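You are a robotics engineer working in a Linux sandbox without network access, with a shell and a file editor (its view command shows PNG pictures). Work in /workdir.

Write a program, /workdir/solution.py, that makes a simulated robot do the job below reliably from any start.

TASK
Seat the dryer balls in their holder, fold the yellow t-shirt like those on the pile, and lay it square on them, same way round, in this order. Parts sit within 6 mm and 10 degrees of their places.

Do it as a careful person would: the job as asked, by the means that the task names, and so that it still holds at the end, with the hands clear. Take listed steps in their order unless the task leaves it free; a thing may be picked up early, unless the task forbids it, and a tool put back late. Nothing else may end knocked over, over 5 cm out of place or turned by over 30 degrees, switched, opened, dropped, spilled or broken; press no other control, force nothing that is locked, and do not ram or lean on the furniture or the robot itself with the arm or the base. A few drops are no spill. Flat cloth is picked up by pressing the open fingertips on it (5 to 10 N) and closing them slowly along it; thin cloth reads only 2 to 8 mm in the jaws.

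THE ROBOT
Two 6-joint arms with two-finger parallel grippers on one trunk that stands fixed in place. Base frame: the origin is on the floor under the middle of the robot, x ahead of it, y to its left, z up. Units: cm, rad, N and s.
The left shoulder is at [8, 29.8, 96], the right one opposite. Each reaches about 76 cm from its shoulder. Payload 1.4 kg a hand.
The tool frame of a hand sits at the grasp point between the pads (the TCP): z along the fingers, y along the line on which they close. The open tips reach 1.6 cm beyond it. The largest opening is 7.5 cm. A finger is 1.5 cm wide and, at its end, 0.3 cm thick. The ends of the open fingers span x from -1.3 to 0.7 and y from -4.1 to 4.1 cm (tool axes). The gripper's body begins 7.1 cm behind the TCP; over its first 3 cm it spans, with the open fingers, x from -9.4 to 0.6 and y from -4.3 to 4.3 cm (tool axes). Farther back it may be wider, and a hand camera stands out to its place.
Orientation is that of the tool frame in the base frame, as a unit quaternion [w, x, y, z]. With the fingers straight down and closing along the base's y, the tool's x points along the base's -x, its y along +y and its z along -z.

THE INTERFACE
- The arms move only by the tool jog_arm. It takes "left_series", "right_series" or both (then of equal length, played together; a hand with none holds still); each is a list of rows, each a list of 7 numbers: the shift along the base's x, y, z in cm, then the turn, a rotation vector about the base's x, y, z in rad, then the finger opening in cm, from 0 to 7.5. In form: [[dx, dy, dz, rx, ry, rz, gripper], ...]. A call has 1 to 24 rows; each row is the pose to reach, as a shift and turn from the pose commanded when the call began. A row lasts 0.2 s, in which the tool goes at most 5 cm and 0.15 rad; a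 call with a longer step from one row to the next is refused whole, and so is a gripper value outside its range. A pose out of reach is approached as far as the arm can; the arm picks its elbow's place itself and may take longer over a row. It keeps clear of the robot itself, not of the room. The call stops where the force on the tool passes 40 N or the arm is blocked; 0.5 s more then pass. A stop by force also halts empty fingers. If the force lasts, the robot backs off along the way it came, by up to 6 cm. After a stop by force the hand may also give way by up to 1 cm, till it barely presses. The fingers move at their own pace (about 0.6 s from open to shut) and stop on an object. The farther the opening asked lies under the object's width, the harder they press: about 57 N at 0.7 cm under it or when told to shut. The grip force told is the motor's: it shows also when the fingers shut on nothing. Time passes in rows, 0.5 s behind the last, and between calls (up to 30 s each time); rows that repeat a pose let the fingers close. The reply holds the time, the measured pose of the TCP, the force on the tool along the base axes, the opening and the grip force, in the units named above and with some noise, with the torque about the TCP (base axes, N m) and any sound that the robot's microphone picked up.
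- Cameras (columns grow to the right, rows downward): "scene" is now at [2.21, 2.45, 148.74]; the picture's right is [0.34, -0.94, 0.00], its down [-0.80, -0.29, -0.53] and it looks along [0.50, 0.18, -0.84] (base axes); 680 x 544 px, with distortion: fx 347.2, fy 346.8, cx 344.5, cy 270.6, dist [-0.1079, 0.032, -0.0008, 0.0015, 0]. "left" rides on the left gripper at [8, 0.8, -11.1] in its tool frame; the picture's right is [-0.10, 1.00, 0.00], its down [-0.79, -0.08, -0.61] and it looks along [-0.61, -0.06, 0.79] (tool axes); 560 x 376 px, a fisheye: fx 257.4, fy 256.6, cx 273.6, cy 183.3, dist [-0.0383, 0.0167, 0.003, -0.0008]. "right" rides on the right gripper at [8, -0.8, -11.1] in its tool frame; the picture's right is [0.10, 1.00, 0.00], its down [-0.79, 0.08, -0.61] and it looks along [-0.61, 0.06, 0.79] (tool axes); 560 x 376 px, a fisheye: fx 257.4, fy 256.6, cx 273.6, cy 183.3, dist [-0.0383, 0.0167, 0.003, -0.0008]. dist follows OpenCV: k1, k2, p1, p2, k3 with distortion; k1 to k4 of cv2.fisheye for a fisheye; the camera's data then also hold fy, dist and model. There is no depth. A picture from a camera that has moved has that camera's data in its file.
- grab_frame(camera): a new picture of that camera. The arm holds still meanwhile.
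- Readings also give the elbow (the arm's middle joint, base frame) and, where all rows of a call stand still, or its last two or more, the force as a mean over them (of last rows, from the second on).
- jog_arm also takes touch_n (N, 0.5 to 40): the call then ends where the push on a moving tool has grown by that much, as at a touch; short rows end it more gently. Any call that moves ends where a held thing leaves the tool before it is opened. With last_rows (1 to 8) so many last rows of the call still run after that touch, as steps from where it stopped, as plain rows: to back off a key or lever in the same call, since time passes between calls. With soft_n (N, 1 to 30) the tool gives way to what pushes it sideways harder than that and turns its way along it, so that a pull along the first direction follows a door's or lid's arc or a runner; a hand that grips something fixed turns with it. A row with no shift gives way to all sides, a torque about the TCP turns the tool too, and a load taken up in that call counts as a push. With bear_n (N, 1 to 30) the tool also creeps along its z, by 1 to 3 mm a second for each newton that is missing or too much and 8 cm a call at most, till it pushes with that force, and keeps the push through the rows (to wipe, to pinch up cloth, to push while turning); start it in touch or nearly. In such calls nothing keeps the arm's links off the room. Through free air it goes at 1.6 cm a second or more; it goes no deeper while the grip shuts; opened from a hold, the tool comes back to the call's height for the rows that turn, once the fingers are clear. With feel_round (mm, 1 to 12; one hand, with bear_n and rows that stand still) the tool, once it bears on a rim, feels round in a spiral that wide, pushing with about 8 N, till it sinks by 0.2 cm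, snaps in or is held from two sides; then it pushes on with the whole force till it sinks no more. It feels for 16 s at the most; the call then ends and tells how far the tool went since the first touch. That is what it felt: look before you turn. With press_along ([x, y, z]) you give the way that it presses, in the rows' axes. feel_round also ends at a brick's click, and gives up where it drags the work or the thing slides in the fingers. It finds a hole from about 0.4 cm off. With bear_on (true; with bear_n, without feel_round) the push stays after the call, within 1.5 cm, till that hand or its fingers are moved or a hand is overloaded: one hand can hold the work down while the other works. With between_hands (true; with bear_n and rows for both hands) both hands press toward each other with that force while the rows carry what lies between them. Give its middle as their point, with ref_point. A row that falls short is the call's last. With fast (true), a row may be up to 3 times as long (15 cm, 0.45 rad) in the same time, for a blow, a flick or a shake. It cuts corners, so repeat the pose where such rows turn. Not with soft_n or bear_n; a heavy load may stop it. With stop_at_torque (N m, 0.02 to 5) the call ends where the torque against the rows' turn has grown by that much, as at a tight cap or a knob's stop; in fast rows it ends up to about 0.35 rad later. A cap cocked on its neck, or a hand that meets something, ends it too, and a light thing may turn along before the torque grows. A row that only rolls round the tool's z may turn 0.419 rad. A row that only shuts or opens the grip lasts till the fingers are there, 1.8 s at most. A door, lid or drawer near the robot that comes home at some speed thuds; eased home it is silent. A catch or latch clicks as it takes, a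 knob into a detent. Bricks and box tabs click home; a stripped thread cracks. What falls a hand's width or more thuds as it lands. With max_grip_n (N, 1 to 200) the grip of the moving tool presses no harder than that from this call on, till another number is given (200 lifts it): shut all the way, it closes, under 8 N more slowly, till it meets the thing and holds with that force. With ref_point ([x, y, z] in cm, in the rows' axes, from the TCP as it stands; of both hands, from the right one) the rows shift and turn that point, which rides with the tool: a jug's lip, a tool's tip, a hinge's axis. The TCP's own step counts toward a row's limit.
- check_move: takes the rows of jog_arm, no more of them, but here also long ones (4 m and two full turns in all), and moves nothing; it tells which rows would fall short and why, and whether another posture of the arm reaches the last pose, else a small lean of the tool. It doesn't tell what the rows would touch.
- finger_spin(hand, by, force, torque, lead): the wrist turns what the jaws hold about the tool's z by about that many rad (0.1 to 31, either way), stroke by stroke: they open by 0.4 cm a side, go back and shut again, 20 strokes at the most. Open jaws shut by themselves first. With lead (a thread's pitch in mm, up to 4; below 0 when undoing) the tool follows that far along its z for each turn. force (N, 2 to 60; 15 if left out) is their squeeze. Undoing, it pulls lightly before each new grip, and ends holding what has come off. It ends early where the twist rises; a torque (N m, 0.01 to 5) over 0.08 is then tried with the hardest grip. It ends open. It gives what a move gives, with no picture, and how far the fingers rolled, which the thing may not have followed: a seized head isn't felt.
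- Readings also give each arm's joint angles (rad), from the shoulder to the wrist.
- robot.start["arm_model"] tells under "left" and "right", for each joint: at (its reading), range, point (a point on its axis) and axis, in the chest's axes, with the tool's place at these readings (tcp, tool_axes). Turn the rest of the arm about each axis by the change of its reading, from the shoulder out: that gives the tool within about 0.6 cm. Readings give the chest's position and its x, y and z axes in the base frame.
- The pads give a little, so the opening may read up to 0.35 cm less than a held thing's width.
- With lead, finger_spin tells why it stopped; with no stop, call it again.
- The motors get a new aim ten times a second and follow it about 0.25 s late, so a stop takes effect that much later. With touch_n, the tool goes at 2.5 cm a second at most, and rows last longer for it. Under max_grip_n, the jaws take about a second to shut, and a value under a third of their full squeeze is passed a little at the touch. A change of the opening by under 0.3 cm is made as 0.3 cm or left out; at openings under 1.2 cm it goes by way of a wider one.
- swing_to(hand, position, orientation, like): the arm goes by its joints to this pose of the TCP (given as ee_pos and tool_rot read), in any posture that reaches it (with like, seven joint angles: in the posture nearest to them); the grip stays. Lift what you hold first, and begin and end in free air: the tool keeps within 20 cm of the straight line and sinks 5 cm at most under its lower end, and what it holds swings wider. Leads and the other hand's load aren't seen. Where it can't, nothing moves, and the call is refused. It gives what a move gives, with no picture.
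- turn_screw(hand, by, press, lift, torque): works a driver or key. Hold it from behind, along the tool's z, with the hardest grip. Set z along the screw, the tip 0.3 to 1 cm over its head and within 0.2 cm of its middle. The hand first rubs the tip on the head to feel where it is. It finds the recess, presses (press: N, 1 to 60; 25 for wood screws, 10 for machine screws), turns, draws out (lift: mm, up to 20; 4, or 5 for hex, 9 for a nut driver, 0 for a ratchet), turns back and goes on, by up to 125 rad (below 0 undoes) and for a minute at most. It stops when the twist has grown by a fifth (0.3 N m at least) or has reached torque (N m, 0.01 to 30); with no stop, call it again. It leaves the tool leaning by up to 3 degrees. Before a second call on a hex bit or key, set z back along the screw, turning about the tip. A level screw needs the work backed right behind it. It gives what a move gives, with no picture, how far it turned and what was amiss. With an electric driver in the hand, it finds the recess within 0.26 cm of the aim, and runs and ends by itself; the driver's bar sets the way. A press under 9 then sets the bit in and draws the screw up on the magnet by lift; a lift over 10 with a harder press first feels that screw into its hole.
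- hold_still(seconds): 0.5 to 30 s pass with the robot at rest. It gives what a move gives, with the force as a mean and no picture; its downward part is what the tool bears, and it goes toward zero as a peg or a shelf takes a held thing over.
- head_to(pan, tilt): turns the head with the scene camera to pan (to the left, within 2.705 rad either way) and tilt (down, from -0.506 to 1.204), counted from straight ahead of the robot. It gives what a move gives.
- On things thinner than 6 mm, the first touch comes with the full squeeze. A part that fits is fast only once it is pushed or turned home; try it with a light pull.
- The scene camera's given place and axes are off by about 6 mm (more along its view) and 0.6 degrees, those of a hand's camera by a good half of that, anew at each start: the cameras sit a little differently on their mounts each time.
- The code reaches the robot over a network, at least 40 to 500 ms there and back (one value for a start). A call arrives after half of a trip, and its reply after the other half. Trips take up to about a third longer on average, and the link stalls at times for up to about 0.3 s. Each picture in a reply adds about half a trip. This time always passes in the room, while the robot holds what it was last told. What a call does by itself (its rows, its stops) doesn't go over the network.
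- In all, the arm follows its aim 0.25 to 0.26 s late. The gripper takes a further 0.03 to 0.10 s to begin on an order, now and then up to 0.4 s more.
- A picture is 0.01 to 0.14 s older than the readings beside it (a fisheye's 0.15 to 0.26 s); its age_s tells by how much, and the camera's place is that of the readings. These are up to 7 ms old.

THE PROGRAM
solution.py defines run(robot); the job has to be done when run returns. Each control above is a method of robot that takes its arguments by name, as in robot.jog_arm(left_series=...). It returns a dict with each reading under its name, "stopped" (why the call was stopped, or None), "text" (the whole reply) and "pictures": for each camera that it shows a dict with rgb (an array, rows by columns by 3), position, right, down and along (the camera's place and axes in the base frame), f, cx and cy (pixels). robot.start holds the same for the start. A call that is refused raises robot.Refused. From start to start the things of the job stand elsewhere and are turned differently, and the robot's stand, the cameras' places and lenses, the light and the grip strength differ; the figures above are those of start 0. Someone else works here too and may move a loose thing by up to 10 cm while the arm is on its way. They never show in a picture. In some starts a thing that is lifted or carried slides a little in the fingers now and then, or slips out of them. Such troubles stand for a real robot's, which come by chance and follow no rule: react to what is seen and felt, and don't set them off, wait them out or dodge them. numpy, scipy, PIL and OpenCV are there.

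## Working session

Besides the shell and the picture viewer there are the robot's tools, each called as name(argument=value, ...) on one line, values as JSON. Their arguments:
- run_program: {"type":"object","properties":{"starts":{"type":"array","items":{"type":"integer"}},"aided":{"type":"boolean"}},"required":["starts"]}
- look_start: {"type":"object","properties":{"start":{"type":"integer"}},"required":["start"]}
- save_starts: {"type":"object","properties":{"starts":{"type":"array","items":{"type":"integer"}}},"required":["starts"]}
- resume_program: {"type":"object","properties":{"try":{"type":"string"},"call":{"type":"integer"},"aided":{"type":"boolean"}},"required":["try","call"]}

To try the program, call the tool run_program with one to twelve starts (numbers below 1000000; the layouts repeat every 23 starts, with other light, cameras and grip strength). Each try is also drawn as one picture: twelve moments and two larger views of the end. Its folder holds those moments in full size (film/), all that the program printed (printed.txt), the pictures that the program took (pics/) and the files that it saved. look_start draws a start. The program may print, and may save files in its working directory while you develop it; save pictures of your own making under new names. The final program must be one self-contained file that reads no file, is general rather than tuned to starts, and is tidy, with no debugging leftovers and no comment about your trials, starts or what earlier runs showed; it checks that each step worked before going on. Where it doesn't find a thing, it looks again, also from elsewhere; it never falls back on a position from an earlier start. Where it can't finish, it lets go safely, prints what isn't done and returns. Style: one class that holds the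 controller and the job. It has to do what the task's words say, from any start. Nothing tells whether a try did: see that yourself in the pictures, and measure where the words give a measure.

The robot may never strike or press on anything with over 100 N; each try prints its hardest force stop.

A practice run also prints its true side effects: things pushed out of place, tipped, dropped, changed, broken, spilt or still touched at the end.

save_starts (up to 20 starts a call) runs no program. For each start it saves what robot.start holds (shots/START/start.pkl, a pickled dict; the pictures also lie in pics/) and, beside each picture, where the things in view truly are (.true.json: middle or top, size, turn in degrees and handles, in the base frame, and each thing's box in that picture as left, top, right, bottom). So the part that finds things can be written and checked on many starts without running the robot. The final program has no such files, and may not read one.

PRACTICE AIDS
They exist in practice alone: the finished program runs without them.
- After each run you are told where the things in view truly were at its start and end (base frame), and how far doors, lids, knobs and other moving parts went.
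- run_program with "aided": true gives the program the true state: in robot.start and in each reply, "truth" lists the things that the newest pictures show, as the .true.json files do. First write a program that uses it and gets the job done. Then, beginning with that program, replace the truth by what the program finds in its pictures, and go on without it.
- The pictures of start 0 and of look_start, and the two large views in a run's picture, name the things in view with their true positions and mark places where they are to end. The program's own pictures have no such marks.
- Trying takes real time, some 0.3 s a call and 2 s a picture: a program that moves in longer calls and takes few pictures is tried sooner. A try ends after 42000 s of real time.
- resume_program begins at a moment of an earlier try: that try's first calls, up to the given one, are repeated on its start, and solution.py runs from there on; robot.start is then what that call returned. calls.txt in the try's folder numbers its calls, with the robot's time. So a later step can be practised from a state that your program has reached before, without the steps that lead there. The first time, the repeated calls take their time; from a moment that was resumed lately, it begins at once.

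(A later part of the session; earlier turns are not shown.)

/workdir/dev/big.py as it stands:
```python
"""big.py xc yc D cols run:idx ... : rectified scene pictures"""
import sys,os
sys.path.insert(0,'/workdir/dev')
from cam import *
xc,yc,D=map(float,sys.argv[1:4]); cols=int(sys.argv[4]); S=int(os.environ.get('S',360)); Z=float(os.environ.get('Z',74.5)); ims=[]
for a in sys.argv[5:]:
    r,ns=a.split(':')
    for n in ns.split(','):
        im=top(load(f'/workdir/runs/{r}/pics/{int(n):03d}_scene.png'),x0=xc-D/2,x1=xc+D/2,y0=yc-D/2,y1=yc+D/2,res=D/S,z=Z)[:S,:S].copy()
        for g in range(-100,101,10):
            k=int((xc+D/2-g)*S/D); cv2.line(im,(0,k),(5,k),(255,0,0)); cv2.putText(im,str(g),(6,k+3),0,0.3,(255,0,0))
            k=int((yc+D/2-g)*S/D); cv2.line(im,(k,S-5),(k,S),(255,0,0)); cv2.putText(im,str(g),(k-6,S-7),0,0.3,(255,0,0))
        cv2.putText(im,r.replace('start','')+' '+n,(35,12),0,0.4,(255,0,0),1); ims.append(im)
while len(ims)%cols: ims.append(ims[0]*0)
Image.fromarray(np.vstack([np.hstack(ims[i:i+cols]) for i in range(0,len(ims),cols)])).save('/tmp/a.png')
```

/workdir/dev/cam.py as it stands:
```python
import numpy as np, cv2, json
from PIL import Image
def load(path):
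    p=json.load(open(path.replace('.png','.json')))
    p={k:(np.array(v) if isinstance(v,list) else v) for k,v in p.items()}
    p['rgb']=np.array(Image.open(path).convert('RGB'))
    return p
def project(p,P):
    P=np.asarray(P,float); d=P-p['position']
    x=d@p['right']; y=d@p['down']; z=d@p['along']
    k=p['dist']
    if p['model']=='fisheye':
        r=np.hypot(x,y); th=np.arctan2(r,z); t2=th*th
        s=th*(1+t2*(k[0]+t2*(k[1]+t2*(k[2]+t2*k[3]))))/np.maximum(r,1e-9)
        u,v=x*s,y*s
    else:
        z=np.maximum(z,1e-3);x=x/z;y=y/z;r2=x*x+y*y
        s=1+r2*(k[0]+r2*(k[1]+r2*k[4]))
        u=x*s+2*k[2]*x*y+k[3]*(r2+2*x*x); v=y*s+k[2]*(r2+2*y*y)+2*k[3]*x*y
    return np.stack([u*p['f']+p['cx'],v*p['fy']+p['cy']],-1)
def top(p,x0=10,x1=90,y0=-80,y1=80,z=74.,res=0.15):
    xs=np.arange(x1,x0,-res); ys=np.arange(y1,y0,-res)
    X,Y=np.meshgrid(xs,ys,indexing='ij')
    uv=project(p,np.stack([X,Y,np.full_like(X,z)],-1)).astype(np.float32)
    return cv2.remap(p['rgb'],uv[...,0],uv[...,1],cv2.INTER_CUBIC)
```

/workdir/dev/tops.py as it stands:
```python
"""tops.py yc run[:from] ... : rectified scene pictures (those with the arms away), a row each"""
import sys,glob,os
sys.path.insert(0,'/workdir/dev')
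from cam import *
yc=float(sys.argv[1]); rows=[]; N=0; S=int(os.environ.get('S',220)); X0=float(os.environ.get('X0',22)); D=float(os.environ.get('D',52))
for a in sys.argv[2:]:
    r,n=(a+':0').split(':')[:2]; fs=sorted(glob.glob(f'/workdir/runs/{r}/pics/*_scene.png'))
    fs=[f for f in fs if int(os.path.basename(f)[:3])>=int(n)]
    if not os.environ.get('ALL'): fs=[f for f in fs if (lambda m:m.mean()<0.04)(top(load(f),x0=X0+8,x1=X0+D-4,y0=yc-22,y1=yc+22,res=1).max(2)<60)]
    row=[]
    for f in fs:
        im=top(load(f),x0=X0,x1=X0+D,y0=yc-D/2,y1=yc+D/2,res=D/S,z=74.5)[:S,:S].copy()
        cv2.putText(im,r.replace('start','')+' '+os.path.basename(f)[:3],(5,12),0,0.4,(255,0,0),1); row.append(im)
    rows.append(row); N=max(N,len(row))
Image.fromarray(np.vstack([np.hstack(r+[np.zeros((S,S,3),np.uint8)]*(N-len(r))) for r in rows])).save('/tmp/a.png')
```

run_program(starts=[16,39,62,85,108,131], aided=true)

```text
start 16: the program crashed; ended at 180 s after 77 calls; force stops 0; side effects: none; picture: runs/015_start16/film.png
truly, at the start (base frame, cm): ball holder middle [49.9, 32.3, 75.0], turned 148.0 degrees; dryer ball middle [36.7, 14.5, 76.3], turned 28.0 degrees; dryer ball middle [55.5, 12.7, 76.3], turned 153.0 degrees; dryer ball middle [40.9, -21.6, 76.3], turned 107.0 degrees; yellow t-shirt middle [42.9, -7.6, 76.4], its own corners (two of the hem, then the upper outer ends) [[41.5, -5.2, 74.2], [37.8, -0.2, 74.3], [40.0, 0.4, 74.4], [47.9, -12.8, 74.1]], the middle of its top edge [45.1, 4.2, 74.2], 26% lying open
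truly, at the end (base frame, cm): ball holder middle [49.9, 32.3, 75.0], turned 148.0 degrees; dryer ball middle [53.2, 37.7, 76.9], turned 112.0 degrees; dryer ball middle [49.7, 32.0, 77.1], turned -130.0 degrees; dryer ball middle [46.4, 26.8, 76.9], turned -114.0 degrees; yellow t-shirt middle [49.4, 1.4, 75.2], its own corners (two of the hem, then the upper outer ends) [[61.6, 14.7, 74.2], [67.2, -4.5, 74.7], [39.5, 7.0, 75.5], [49.3, 1.5, 76.8]], the middle of its top edge [32.8, 4.9, 74.3], 43% lying open; folded red t-shirt middle [47.6, -49.7, 77.0], turned -115.0 degrees; folded teal t-shirt middle [47.5, -50.7, 75.0], turned -118.0 degrees
Traceback (most recent call last):
  File "solution.py", line 331, in run
    e=np.median(C[(abs(C[:,0]-3.5)<1)&(C[:,1]>5),1])-0.7; flap(h,3.5,e,e,3.0,roll)
                                                          ~~~~^^^^^^^^^^^^^^^^^^^^
  File "solution.py", line 321, in flap
    b.carry({h:route},{h:yaw-180},speed=3.2,span=30,spin=[Rot.from_rotvec(at(-u,0)*SIDE[h]*np.radians(roll*k)) for k in(0,0,.3,.7,1)])
    ~~~~~~~^^^^^^^^^^^^^^^^^^^^^^^^^^^^^^^^^^^^^^^^^^^^^^^^^^^^^^^^^^^^^^^^^^^^^^^^^^^^^^^^^^^^^^^^^^^^^^^^^^^^^^^^^^^^^^^^^^^^^^^^^^^
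  File "solution.py", line 211, in carry
    Rs=s.choose(tips,yaws,**kw)
  File "solution.py", line 156, in choose
    raise Stop('no way to hold the hands')
<run_path>.Stop: no way to hold the hands

start 39: the program ran to its end; ended at 244 s after 102 calls; force stops 0; side effects: none; picture: runs/015_start39/film.png
truly, at the start (base frame, cm): ball holder middle [49.9, 32.3, 75.0], turned 148.0 degrees; dryer ball middle [36.7, 14.5, 76.3], turned 28.0 degrees; dryer ball middle [55.5, 12.7, 76.3], turned 153.0 degrees; dryer ball middle [40.9, -21.6, 76.3], turned 107.0 degrees; yellow t-shirt middle [42.9, -7.6, 76.4], its own corners (two of the hem, then the upper outer ends) [[41.5, -5.2, 74.2], [37.8, -0.2, 74.3], [40.0, 0.4, 74.4], [47.9, -12.8, 74.1]], the middle of its top edge [45.1, 4.2, 74.2], 26% lying open
truly, at the end (base frame, cm): ball holder middle [49.9, 32.3, 75.0], turned 148.0 degrees; dryer ball middle [53.2, 37.9, 76.9], turned 112.0 degrees; dryer ball middle [49.7, 32.0, 77.1], turned -128.0 degrees; dryer ball middle [46.5, 26.7, 76.9], turned -120.0 degrees; yellow t-shirt middle [46.9, -47.1, 78.3], its own corners (two of the hem, then the upper outer ends) [[55.7, -46.0, 74.5], [50.7, -57.2, 77.7], [48.3, -41.6, 76.0], [47.1, -52.6, 79.3]], the middle of its top edge [56.3, -51.5, 76.6], 28% lying open; folded red t-shirt middle [39.8, -49.5, 77.0], turned -129.0 degrees; folded teal t-shirt middle [44.0, -50.6, 75.0], turned -126.0 degrees

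start 62: the program ran to its end; ended at 241 s after 107 calls; force stops 1, the hardest at 40 N; side effects: none; picture: runs/015_start62/film.png
truly, at the start (base frame, cm): ball holder middle [49.9, 32.3, 75.0], turned 148.0 degrees; dryer ball middle [36.7, 14.5, 76.3], turned 28.0 degrees; dryer ball middle [55.5, 12.7, 76.3], turned 153.0 degrees; dryer ball middle [40.9, -21.6, 76.3], turned 107.0 degrees; yellow t-shirt middle [42.9, -7.6, 76.4], its own corners (two of the hem, then the upper outer ends) [[41.5, -5.2, 74.2], [37.8, -0.2, 74.3], [40.0, 0.4, 74.4], [47.9, -12.8, 74.1]], the middle of its top edge [45.1, 4.2, 74.2], 26% lying open
truly, at the end (base frame, cm): ball holder middle [49.6, 32.6, 75.0], turned 150.0 degrees; dryer ball middle [52.9, 38.2, 76.9], turned -139.0 degrees; dryer ball middle [49.4, 32.2, 77.1], turned -128.0 degrees; dryer ball middle [46.1, 26.9, 76.9], turned -114.0 degrees; yellow t-shirt middle [49.4, -44.3, 76.7], its own corners (two of the hem, then the upper outer ends) [[66.8, -53.2, 74.9], [59.0, -52.8, 75.3], [43.0, -37.6, 76.0], [53.1, -41.0, 77.1]], the middle of its top edge [35.9, -34.1, 74.2], 39% lying open; folded red t-shirt middle [44.5, -54.7, 77.0], turned -113.0 degrees; folded teal t-shirt middle [46.2, -52.4, 75.0], turned -116.0 degrees

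start 85: the program ran to its end; ended at 225 s after 102 calls; force stops 0; side effects: none; picture: runs/015_start85/film.png
truly, at the start (base frame, cm): ball holder middle [49.9, 32.3, 75.0], turned 148.0 degrees; dryer ball middle [36.7, 14.5, 76.3], turned 28.0 degrees; dryer ball middle [55.5, 12.7, 76.3], turned 153.0 degrees; dryer ball middle [40.9, -21.6, 76.3], turned 107.0 degrees; yellow t-shirt middle [42.9, -7.6, 76.4], its own corners (two of the hem, then the upper outer ends) [[41.5, -5.2, 74.2], [37.8, -0.2, 74.3], [40.0, 0.4, 74.4], [47.9, -12.8, 74.1]], the middle of its top edge [45.1, 4.2, 74.2], 26% lying open
truly, at the end (base frame, cm): ball holder middle [49.9, 32.3, 75.0], turned 148.0 degrees; dryer ball middle [53.2, 37.7, 76.9], turned 112.0 degrees; dryer ball middle [49.7, 32.0, 77.1], turned -132.0 degrees; dryer ball middle [46.3, 26.8, 76.9], turned -125.0 degrees; yellow t-shirt middle [50.9, -48.4, 78.5], its own corners (two of the hem, then the upper outer ends) [[58.7, -45.3, 75.3], [52.1, -58.1, 79.2], [55.2, -44.1, 78.1], [54.1, -49.4, 79.7]], the middle of its top edge [60.2, -52.8, 74.7], 30% lying open; folded red t-shirt middle [44.6, -49.6, 77.0], turned -120.0 degrees; folded teal t-shirt middle [47.0, -50.7, 75.0], turned -118.0 degrees

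start 108: the program crashed; ended at 119 s after 46 calls; force stops 0; side effects: child tee is still touched; picture: runs/015_start108/film.png
truly, at the start (base frame, cm): ball holder middle [49.9, 32.3, 75.0], turned 148.0 degrees; dryer ball middle [36.7, 14.5, 76.3], turned 28.0 degrees; dryer ball middle [55.5, 12.7, 76.3], turned 153.0 degrees; dryer ball middle [40.9, -21.6, 76.3], turned 107.0 degrees; yellow t-shirt middle [42.9, -7.6, 76.4], its own corners (two of the hem, then the upper outer ends) [[41.5, -5.2, 74.2], [37.8, -0.2, 74.3], [40.0, 0.4, 74.4], [47.9, -12.8, 74.1]], the middle of its top edge [45.1, 4.2, 74.2], 26% lying open
truly, at the end (base frame, cm): ball holder middle [49.9, 32.3, 75.0], turned 148.0 degrees; dryer ball middle [53.2, 37.7, 76.9], turned 113.0 degrees; dryer ball middle [50.3, 32.4, 77.1], turned -127.0 degrees; dryer ball middle [46.5, 27.1, 76.9], turned -127.0 degrees; yellow t-shirt middle [18.4, -39.8, 84.6], its own corners (two of the hem, then the upper outer ends) [[16.9, -39.0, 77.7], [16.0, -41.4, 65.4], [19.2, -38.4, 67.6], [18.0, -32.8, 93.7]], the middle of its top edge [22.3, -39.1, 85.7], 13% lying open; folded red t-shirt middle [47.6, -49.7, 77.0], turned -115.0 degrees; folded teal t-shirt middle [47.5, -50.7, 75.0], turned -118.0 degrees
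Traceback (most recent call last):
  File "solution.py", line 312, in run
    b.lay(*pts,YC,prof,slack=-0.3,yaws=(-75,75),speed=4.5); b.look('hem')
    ~~~~~^^^^^^^^^^^^^^^^^^^^^^^^^^^^^^^^^^^^^^^^^^^^^^^^^
  File "solution.py", line 271, in lay
    s.carry(routes,dict(zip(HANDS,yaws)),span=60,**kw)
    ~~~~~~~^^^^^^^^^^^^^^^^^^^^^^^^^^^^^^^^^^^^^^^^^^^
  File "solution.py", line 211, in carry
    Rs=s.choose(tips,yaws,**kw)
  File "solution.py", line 156, in choose
    raise Stop('no way to hold the hands')
<run_path>.Stop: no way to hold the hands

start 131: the program crashed; ended at 205 s after 87 calls; force stops 0; side effects: none; picture: runs/015_start131/film.png
truly, at the start (base frame, cm): ball holder middle [49.9, 32.3, 75.0], turned 148.0 degrees; dryer ball middle [36.7, 14.5, 76.3], turned 28.0 degrees; dryer ball middle [55.5, 12.7, 76.3], turned 153.0 degrees; dryer ball middle [40.9, -21.6, 76.3], turned 107.0 degrees; yellow t-shirt middle [42.9, -7.6, 76.4], its own corners (two of the hem, then the upper outer ends) [[41.5, -5.2, 74.2], [37.8, -0.2, 74.3], [40.0, 0.4, 74.4], [47.9, -12.8, 74.1]], the middle of its top edge [45.1, 4.2, 74.2], 26% lying open
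truly, at the end (base frame, cm): ball holder middle [49.9, 32.3, 75.0], turned 148.0 degrees; dryer ball middle [53.4, 38.0, 76.9], turned 113.0 degrees; dryer ball middle [49.6, 32.0, 77.1], turned -131.0 degrees; dryer ball middle [46.3, 26.8, 76.9], turned -120.0 degrees; yellow t-shirt middle [48.3, -4.3, 74.9], its own corners (two of the hem, then the upper outer ends) [[67.3, 0.3, 75.9], [66.5, -12.0, 75.5], [42.3, -5.8, 76.7], [41.3, -7.7, 75.9]], the middle of its top edge [30.7, -4.5, 74.2], 53% lying open; folded red t-shirt middle [47.6, -49.7, 77.0], turned -115.0 degrees; folded teal t-shirt middle [47.5, -50.7, 75.0], turned -118.0 degrees
Traceback (most recent call last):
  File "solution.py", line 345, in run
    b.carry(routes,{'left':-70,'right':70},span=30,lean=25,speed=3.5); b.look('half')
    ~~~~~~~^^^^^^^^^^^^^^^^^^^^^^^^^^^^^^^^^^^^^^^^^^^^^^^^^^^^^^^^^^
  File "solution.py", line 211, in carry
    Rs=s.choose(tips,yaws,**kw)
  File "solution.py", line 156, in choose
    raise Stop('no way to hold the hands')
<run_path>.Stop: no way to hold the hands
```

```bash
cd /workdir; S=160 X0=22 D=54 python3 dev/tops.py -3 015_start16:30 015_start39:30 015_start62:30 015_start85:30 015_start108:30 015_start131:30; grep -h "stopped" runs/015_*/log.txt | cut -c1-250
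```

```text
stopped: stopped in row 9 (right hand): the held thing left the tool; the commanded pose is now the measured one []
stopped: stopped in row 22 (left hand): the held thing left the tool; the commanded pose is now the measured one []
stopped: stopped in row 3 (right hand): the force on the tool passed its limit at 40 N (the readings are from after the stop); the commanded pose is now the measured one []
```

View /tmp/a.png

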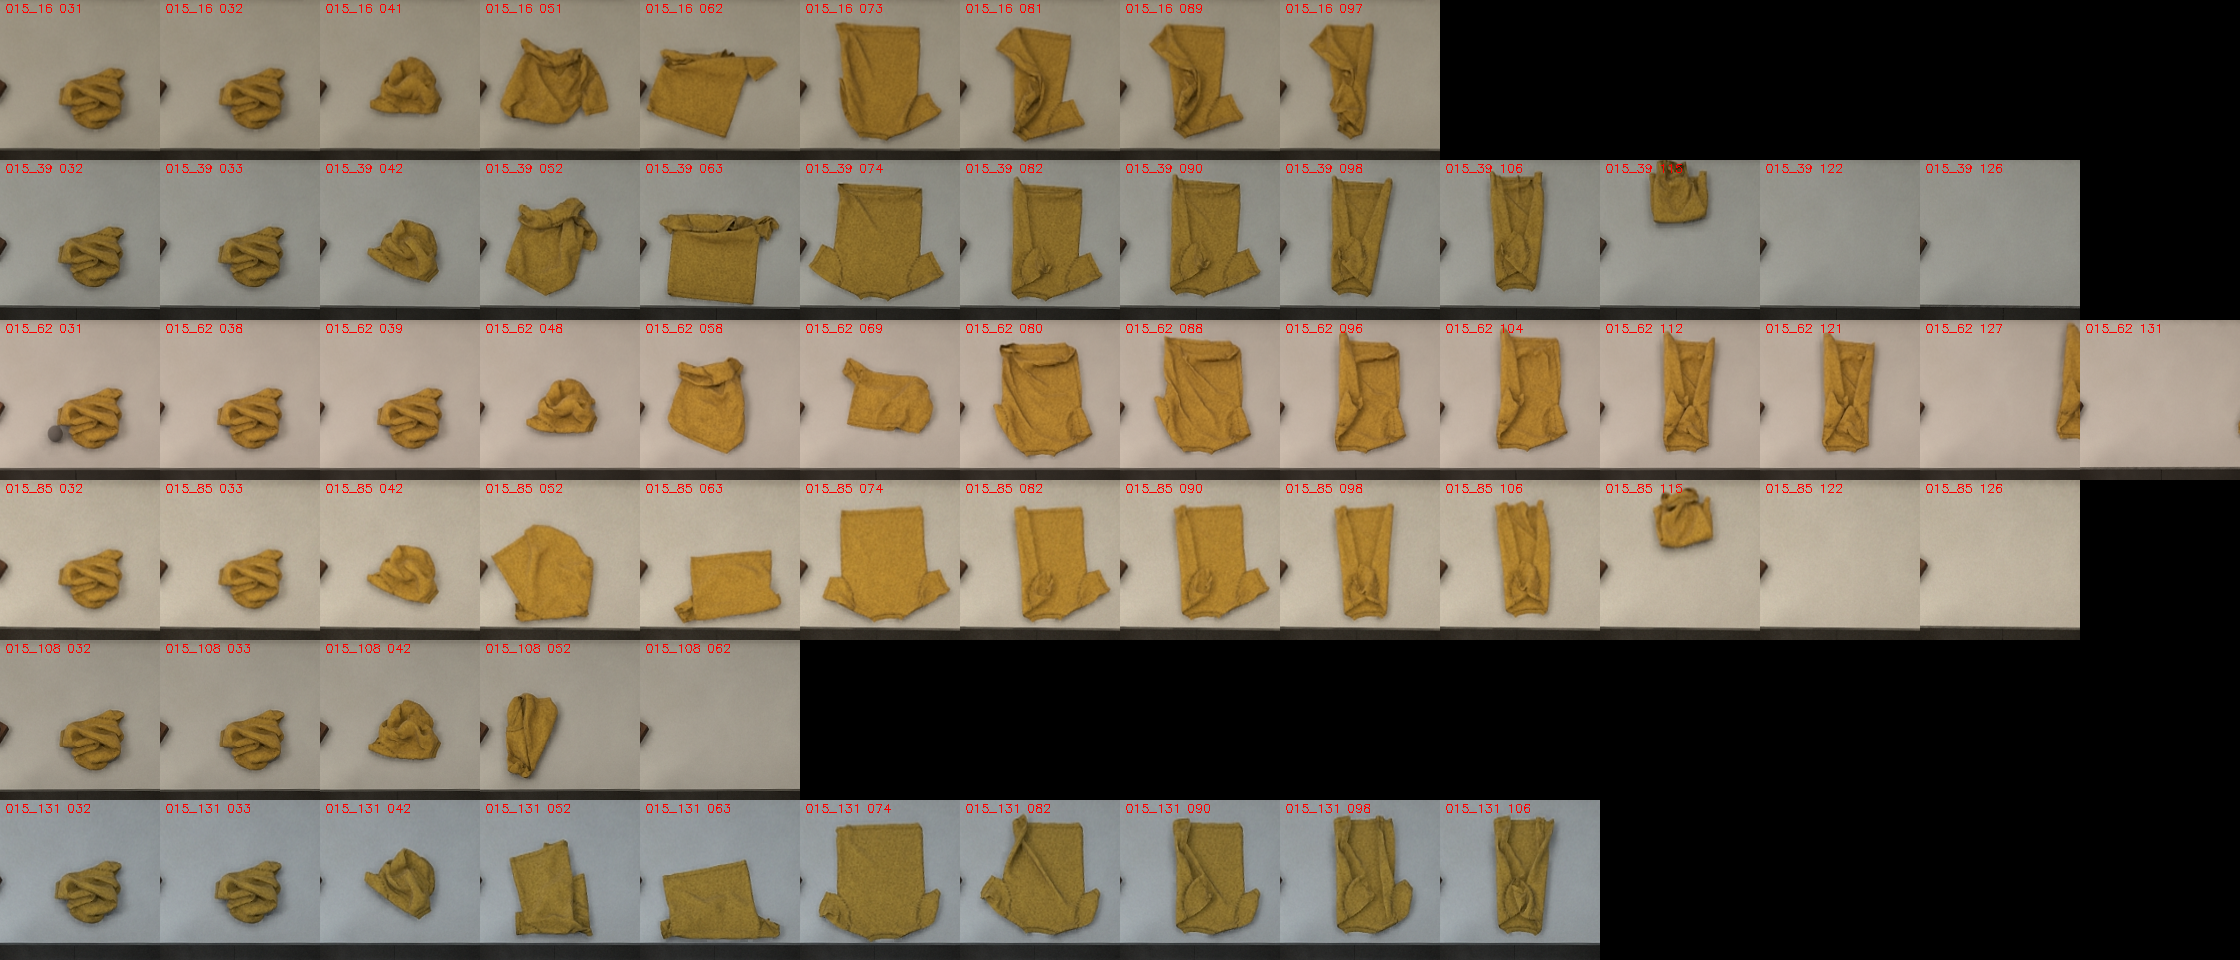

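```bash
cd /workdir; S=300 python3 dev/big.py 53 -3 50 5 015_start85:74,82,98,106,115 015_start39:74,82,98,106,115; cp /tmp/a.png /tmp/b.png; Z=78 S=300 python3 dev/big.py 50 -46 50 5 015_start85:122,126 015_start39:122,126 015_start62:131; python3 -c "
from PIL import Image; import numpy as np
Image.fromarray(np.vstack([np.array(Image.open('/tmp/b.png')),np.array(Image.open('/tmp/a.png'))])).save('/tmp/a.png')"; sed -n '/LOOK hem/,$p' runs/015_start85/log.txt | cut -c1-230 | sed "s/{'centre.*top_z//" | sed "s/'own_corners.*//"
```

```text
LOOK hem 132.7 1006 area 1095 ': 76.1, 
  frame [66.2 -3.3] -178 W 27.7 L 37.3 fill 1.0
  sleeve left [28.3 19.7]
  style [(-358, 0)] gap 99
  offset left [ 0.8 -0.1] n 136 cost 0.19
  closed left 138.7 [38.1 14.8 74.2] want [38.  15.3] [0.0, -0.3, 4.5] 0.32
LOOK sleeveleft 146.5 1118 area 851 ': 77.1, 
  frame [66.5 -3.7] 180 W 27.7 L 37.7 fill 1.0
  style [(0, 43)] gap 99
  offset left [ 1.3 -1.1] n 129 cost 0.38
  closed left 153.5 [65.6  2.9 75.2] want [64.4  3.4] [-1.7, 0.2, 2.8] 0.56
LOOK cornerleft 159.7 1223 area 847 ': 77.1, 
  frame [67.  -3.2] -179 W 27.7 L 37.4 fill 1.01
  Fl 8.04577734944116
  sleeve right [27.8 21.3]
  style [(-359, 0)] gap 99
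  offset right [1.5 0.1] n 134 cost 0.14
  closed right 165.5 [ 41.2 -24.6  74.1] want [ 41.1 -24.9] [-1.2, 0.3, 4.6] 0.28
LOOK sleeveright 173.4 1330 area 604 ': 77.7, 
  frame [66.8 -2.6] -175 W 16.1 L 37.1 fill 1.0
  style [(-355, 36)] gap 99
  offset right [2.  1.3] n 129 cost 0.26
  closed right 180.3 [ 67.7 -11.1  76. ] want [ 66.1 -11.7] [-0.3, -0.5, 4.8] 0.28
LOOK cornerright 186.7 1457 area 580 ': 77.8, 
  frame [68.2 -2.7] -174 W 16.1 L 37.7 fill 1.0
  frame [68.3 -2.9] -174 W 16.7 L 37.7 fill 0.96
  shoulder 35.55535554056123 -7.733161136028835 37.68316732292551
  shoulder 36.527169950085295 5.266838863971165 37.68316732292551
  style [(-70, 36), (70, 28)] gap 16.9
  offset left [ 0.  -0.4] n 148 cost 0.35
  offset right [1.4 3. ] n 95 cost 0.46
  closed left 194.6 [33.4 -0.7 74.8] want [32.1  0.6] [0.0, 0.9, 4.6] 0.2
  closed right 194.6 [35.  -9.8 75.2] want [ 34.3 -11. ] [-3.8, -2.5, 14.2] 0.22
LOOK half 204.5 1643 area 297 ': 79.5, 
  packet [63.4 -4. ] 8.0 18.8 19.0
  trail [ 71.7 -60.9] 0.09206215669129847 52.700183639982804 63.29575647775588
  style [(-36, 36)] gap 99
  offset right [2.4 0.2] n 113 cost 0.33
  closed right 211.4 [ 61.4 -11.4  75.7] want [ 59.8 -12.2] [-1.1, 0.4, 4.9] 0.72
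  held [(array([ 60.6, -52.2,  86. ]), 0.68, [4.5, -2.5, -0.3])]
LOOK end 223.4 2044 area 303 ': 80.8, 
```

View /tmp/a.png

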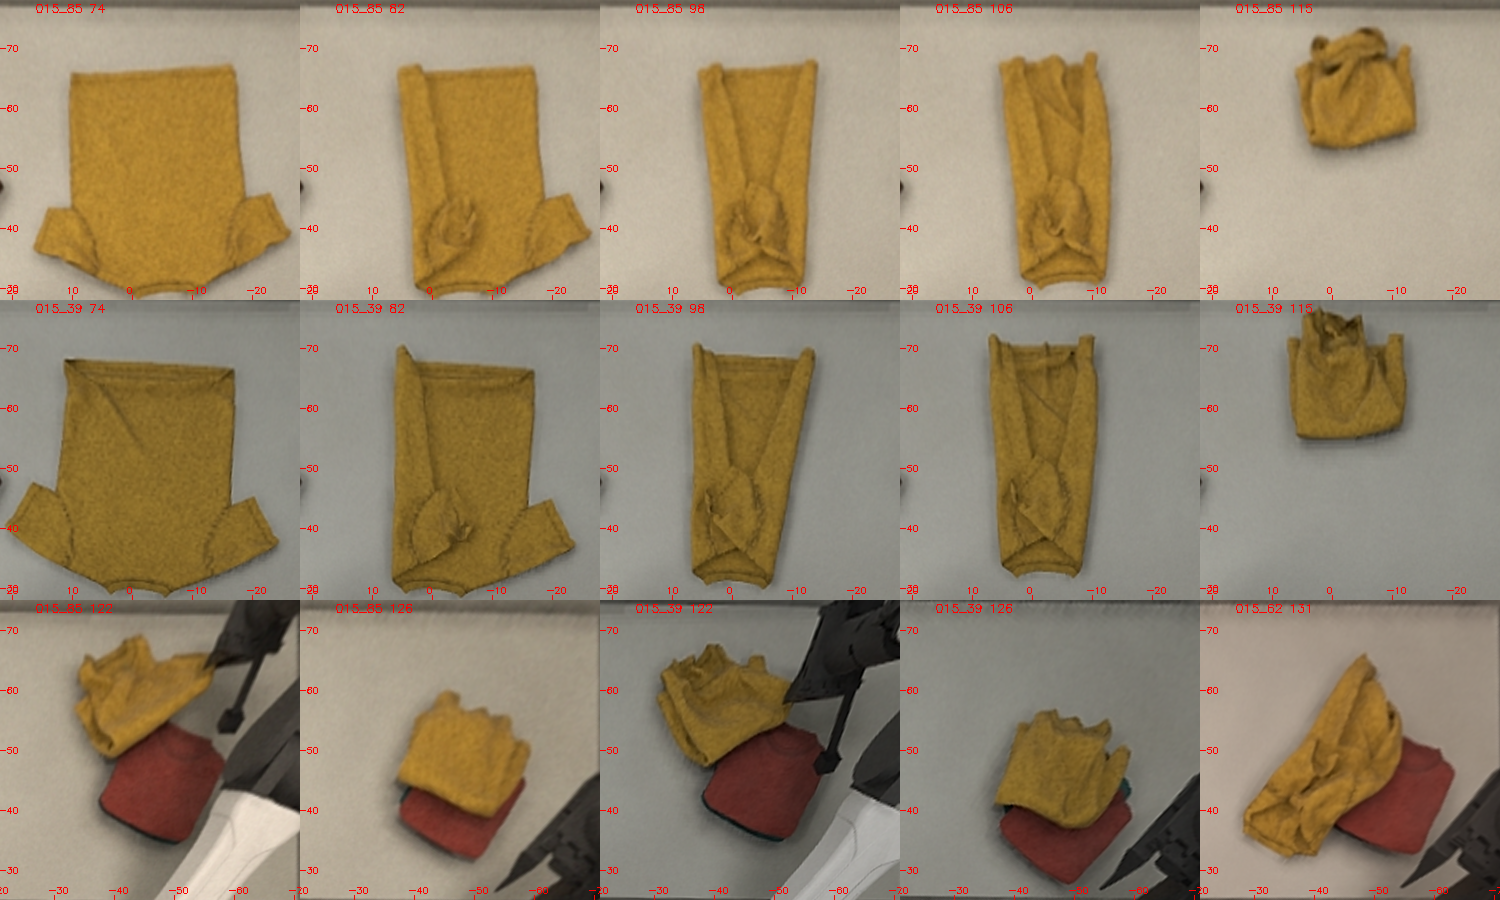

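```bash
cd /workdir; for r in 015_start85 015_start39 015_start131 014_start39 014_start85; do echo $r; for h in left right; do grep -E "offset $h|closed $h" runs/$r/log.txt | awk '/offset/{o=$0; sub(/.*offset [a-z]* /,"",o); sub(/n [0-9]* cost /,"",o)} /closed/{ if(o!="") {match($0,/\[[^]]*\]/); printf "%s@%s | ", o, substr($0,RSTART,RLENGTH)}; o=""} END{print ""}'; done; done; grep -n "" runs/015_start85/calls.txt | sed -n 52,64p;  ls runs/015_start85/pics | grep png | tr '\n' ' '
```

```text
015_start85
[ 0.  -0.7] 0.34@[33.2  9.7 74.4] | [ 0.4 -0.5] 0.25@[49.4  5.3 74.5] | [ 0.8 -0.1] 0.19@[38.1 14.8 74.2] | [ 1.3 -1.1] 0.38@[65.6  2.9 75.2] | [ 0.  -0.4] 0.35@[33.4 -0.7 74.8] | 
[1.2 1.4] 0.23@[48.  -6.2 74.5] | [1.6 0.9] 0.24@[ 52.4 -17.9  74.1] | [1.5 0.1] 0.14@[ 41.2 -24.6  74.1] | [2.  1.3] 0.26@[ 67.7 -11.1  76. ] | [1.4 3. ] 0.46@[35.  -9.8 75.2] | [2.4 0.2] 0.33@[ 61.4 -11.4  75.7] | 
015_start39
[ 0.  -0.2] 0.32@[56.1  8.6 74.7] | [-0.2 -0.2] 0.16@[32.5 13.4 74.3] | [0.1 0.1] 0.12@[40.7 19.6 74.2] | [ 1.6 -0.6] 0.26@[67.8  4.  75.2] | [ 0.  -0.2] 0.22@[34.1  4.4 74.3] | 
[-0.4  1.6] 0.36@[ 46.8 -12.3  74.2] | [-0.7  1.4] 0.12@[ 28.4 -11.3  74.2] | [0.3 0.8] 0.16@[ 38.9 -20.9  74.2] | [0.9 1.7] 0.3@[ 68.7 -10.   76.3] | [-0.7  3.2] 0.25@[32.7 -4.8 75.2] | [0.8 0.3] 0.49@[59.5 -7.2 75.7] | 
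015_start131
[-1.4 -1.1] 0.23@[35.1  8.5 74.4] | [-1.8 -1.6] 0.19@[47.9 13.8 74.4] | [-1.1 -1.8] 0.18@[63.4  8.4 74.9] | [-1.3 -1.6] 0.15@[43.8 14.1 74.2] | 
[-1.4  0.5] 0.28@[46.1 -9.5 74.3] | [-1.5  0.4] 0.21@[ 52.8 -10.3  74.5] | [-0.  -0.1] 0.26@[ 65.6 -16.   75.4] | [-0.9  0.5] 0.16@[ 43.6 -18.8  74.4] | 
014_start39
[ 0.  -0.1] 0.26@[39.2  5.6 74.3] | [-0.1 -0.2] 0.19@[31.   1.1 74.4] | [0.  0.1] 0.17@[51.5 14.6 74.4] | [0.2 0.2] 0.11@[31.1 10.  74.1] | [ 0.6 -0.8] 0.25@[59.3  3.5 74.9] | 
[0.  1.2] 0.25@[ 54.2 -14.1  74.6] | [-0.1  0.8] 0.25@[ 36.3 -23.3  74.1] | [0.4 0.8] 0.37@[ 50.5 -18.9  74.3] | [-0.2  1.4] 0.16@[ 30.2 -11.7  74.4] | [0.6 2.3] 0.45@[60.2 -8.1 75.5] | [0.3 1. ] 0.25@[ 36.9 -13.3  74.6] | 
014_start85
[ 0.1 -0.5] 0.3@[44.1  9.1 74.4] | [-0.4 -0.1] 0.42@[31.9  2.2 74.4] | [ 1.2 -0.5] 0.42@[55.3 11.  74.6] | [ 0.7 -0.3] 0.12@[31.4  9.5 74.1] | 
[0.9 1.2] 0.26@[ 55.2 -14.2  74.6] | [0.5 1.2] 0.13@[ 37.4 -21.4  74.1] | [1.9 0.4] 0.33@[ 53.5 -20.1  74.5] | [0.9 0.8] 0.14@[ 31.  -16.2  74.3] | 
52:52 120.1 s jog_arm
53:53 125.5 s jog_arm
54:54 128.5 s jog_arm
55:55 132.7 s jog_arm
56:56 132.9 s grab_frame
57:57 133.2 s check_move
58:58 136.0 s jog_arm
59:59 136.1 s grab_frame
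60:60 138.7 s jog_arm
61:61 143.3 s jog_arm
62:62 146.5 s jog_arm
63:63 146.7 s grab_frame
64:64 147.0 s check_move
000_left.png 000_right.png 000_scene.png 003_scene.png 004_scene.png 011_scene.png 018_scene.png 025_scene.png 032_scene.png 033_scene.png 042_scene.png 052_scene.png 055_left.png 056_right.png 063_scene.png 066_left.png 067_right.png 074_scene.png 077_left.png 082_scene.png 085_left.png 090_scene.png 093_right.png 098_scene.png 101_right.png 106_scene.png 109_left.png 110_right.png 115_scene.png 118_right.png 122_scene.png 126_scene.png 
```

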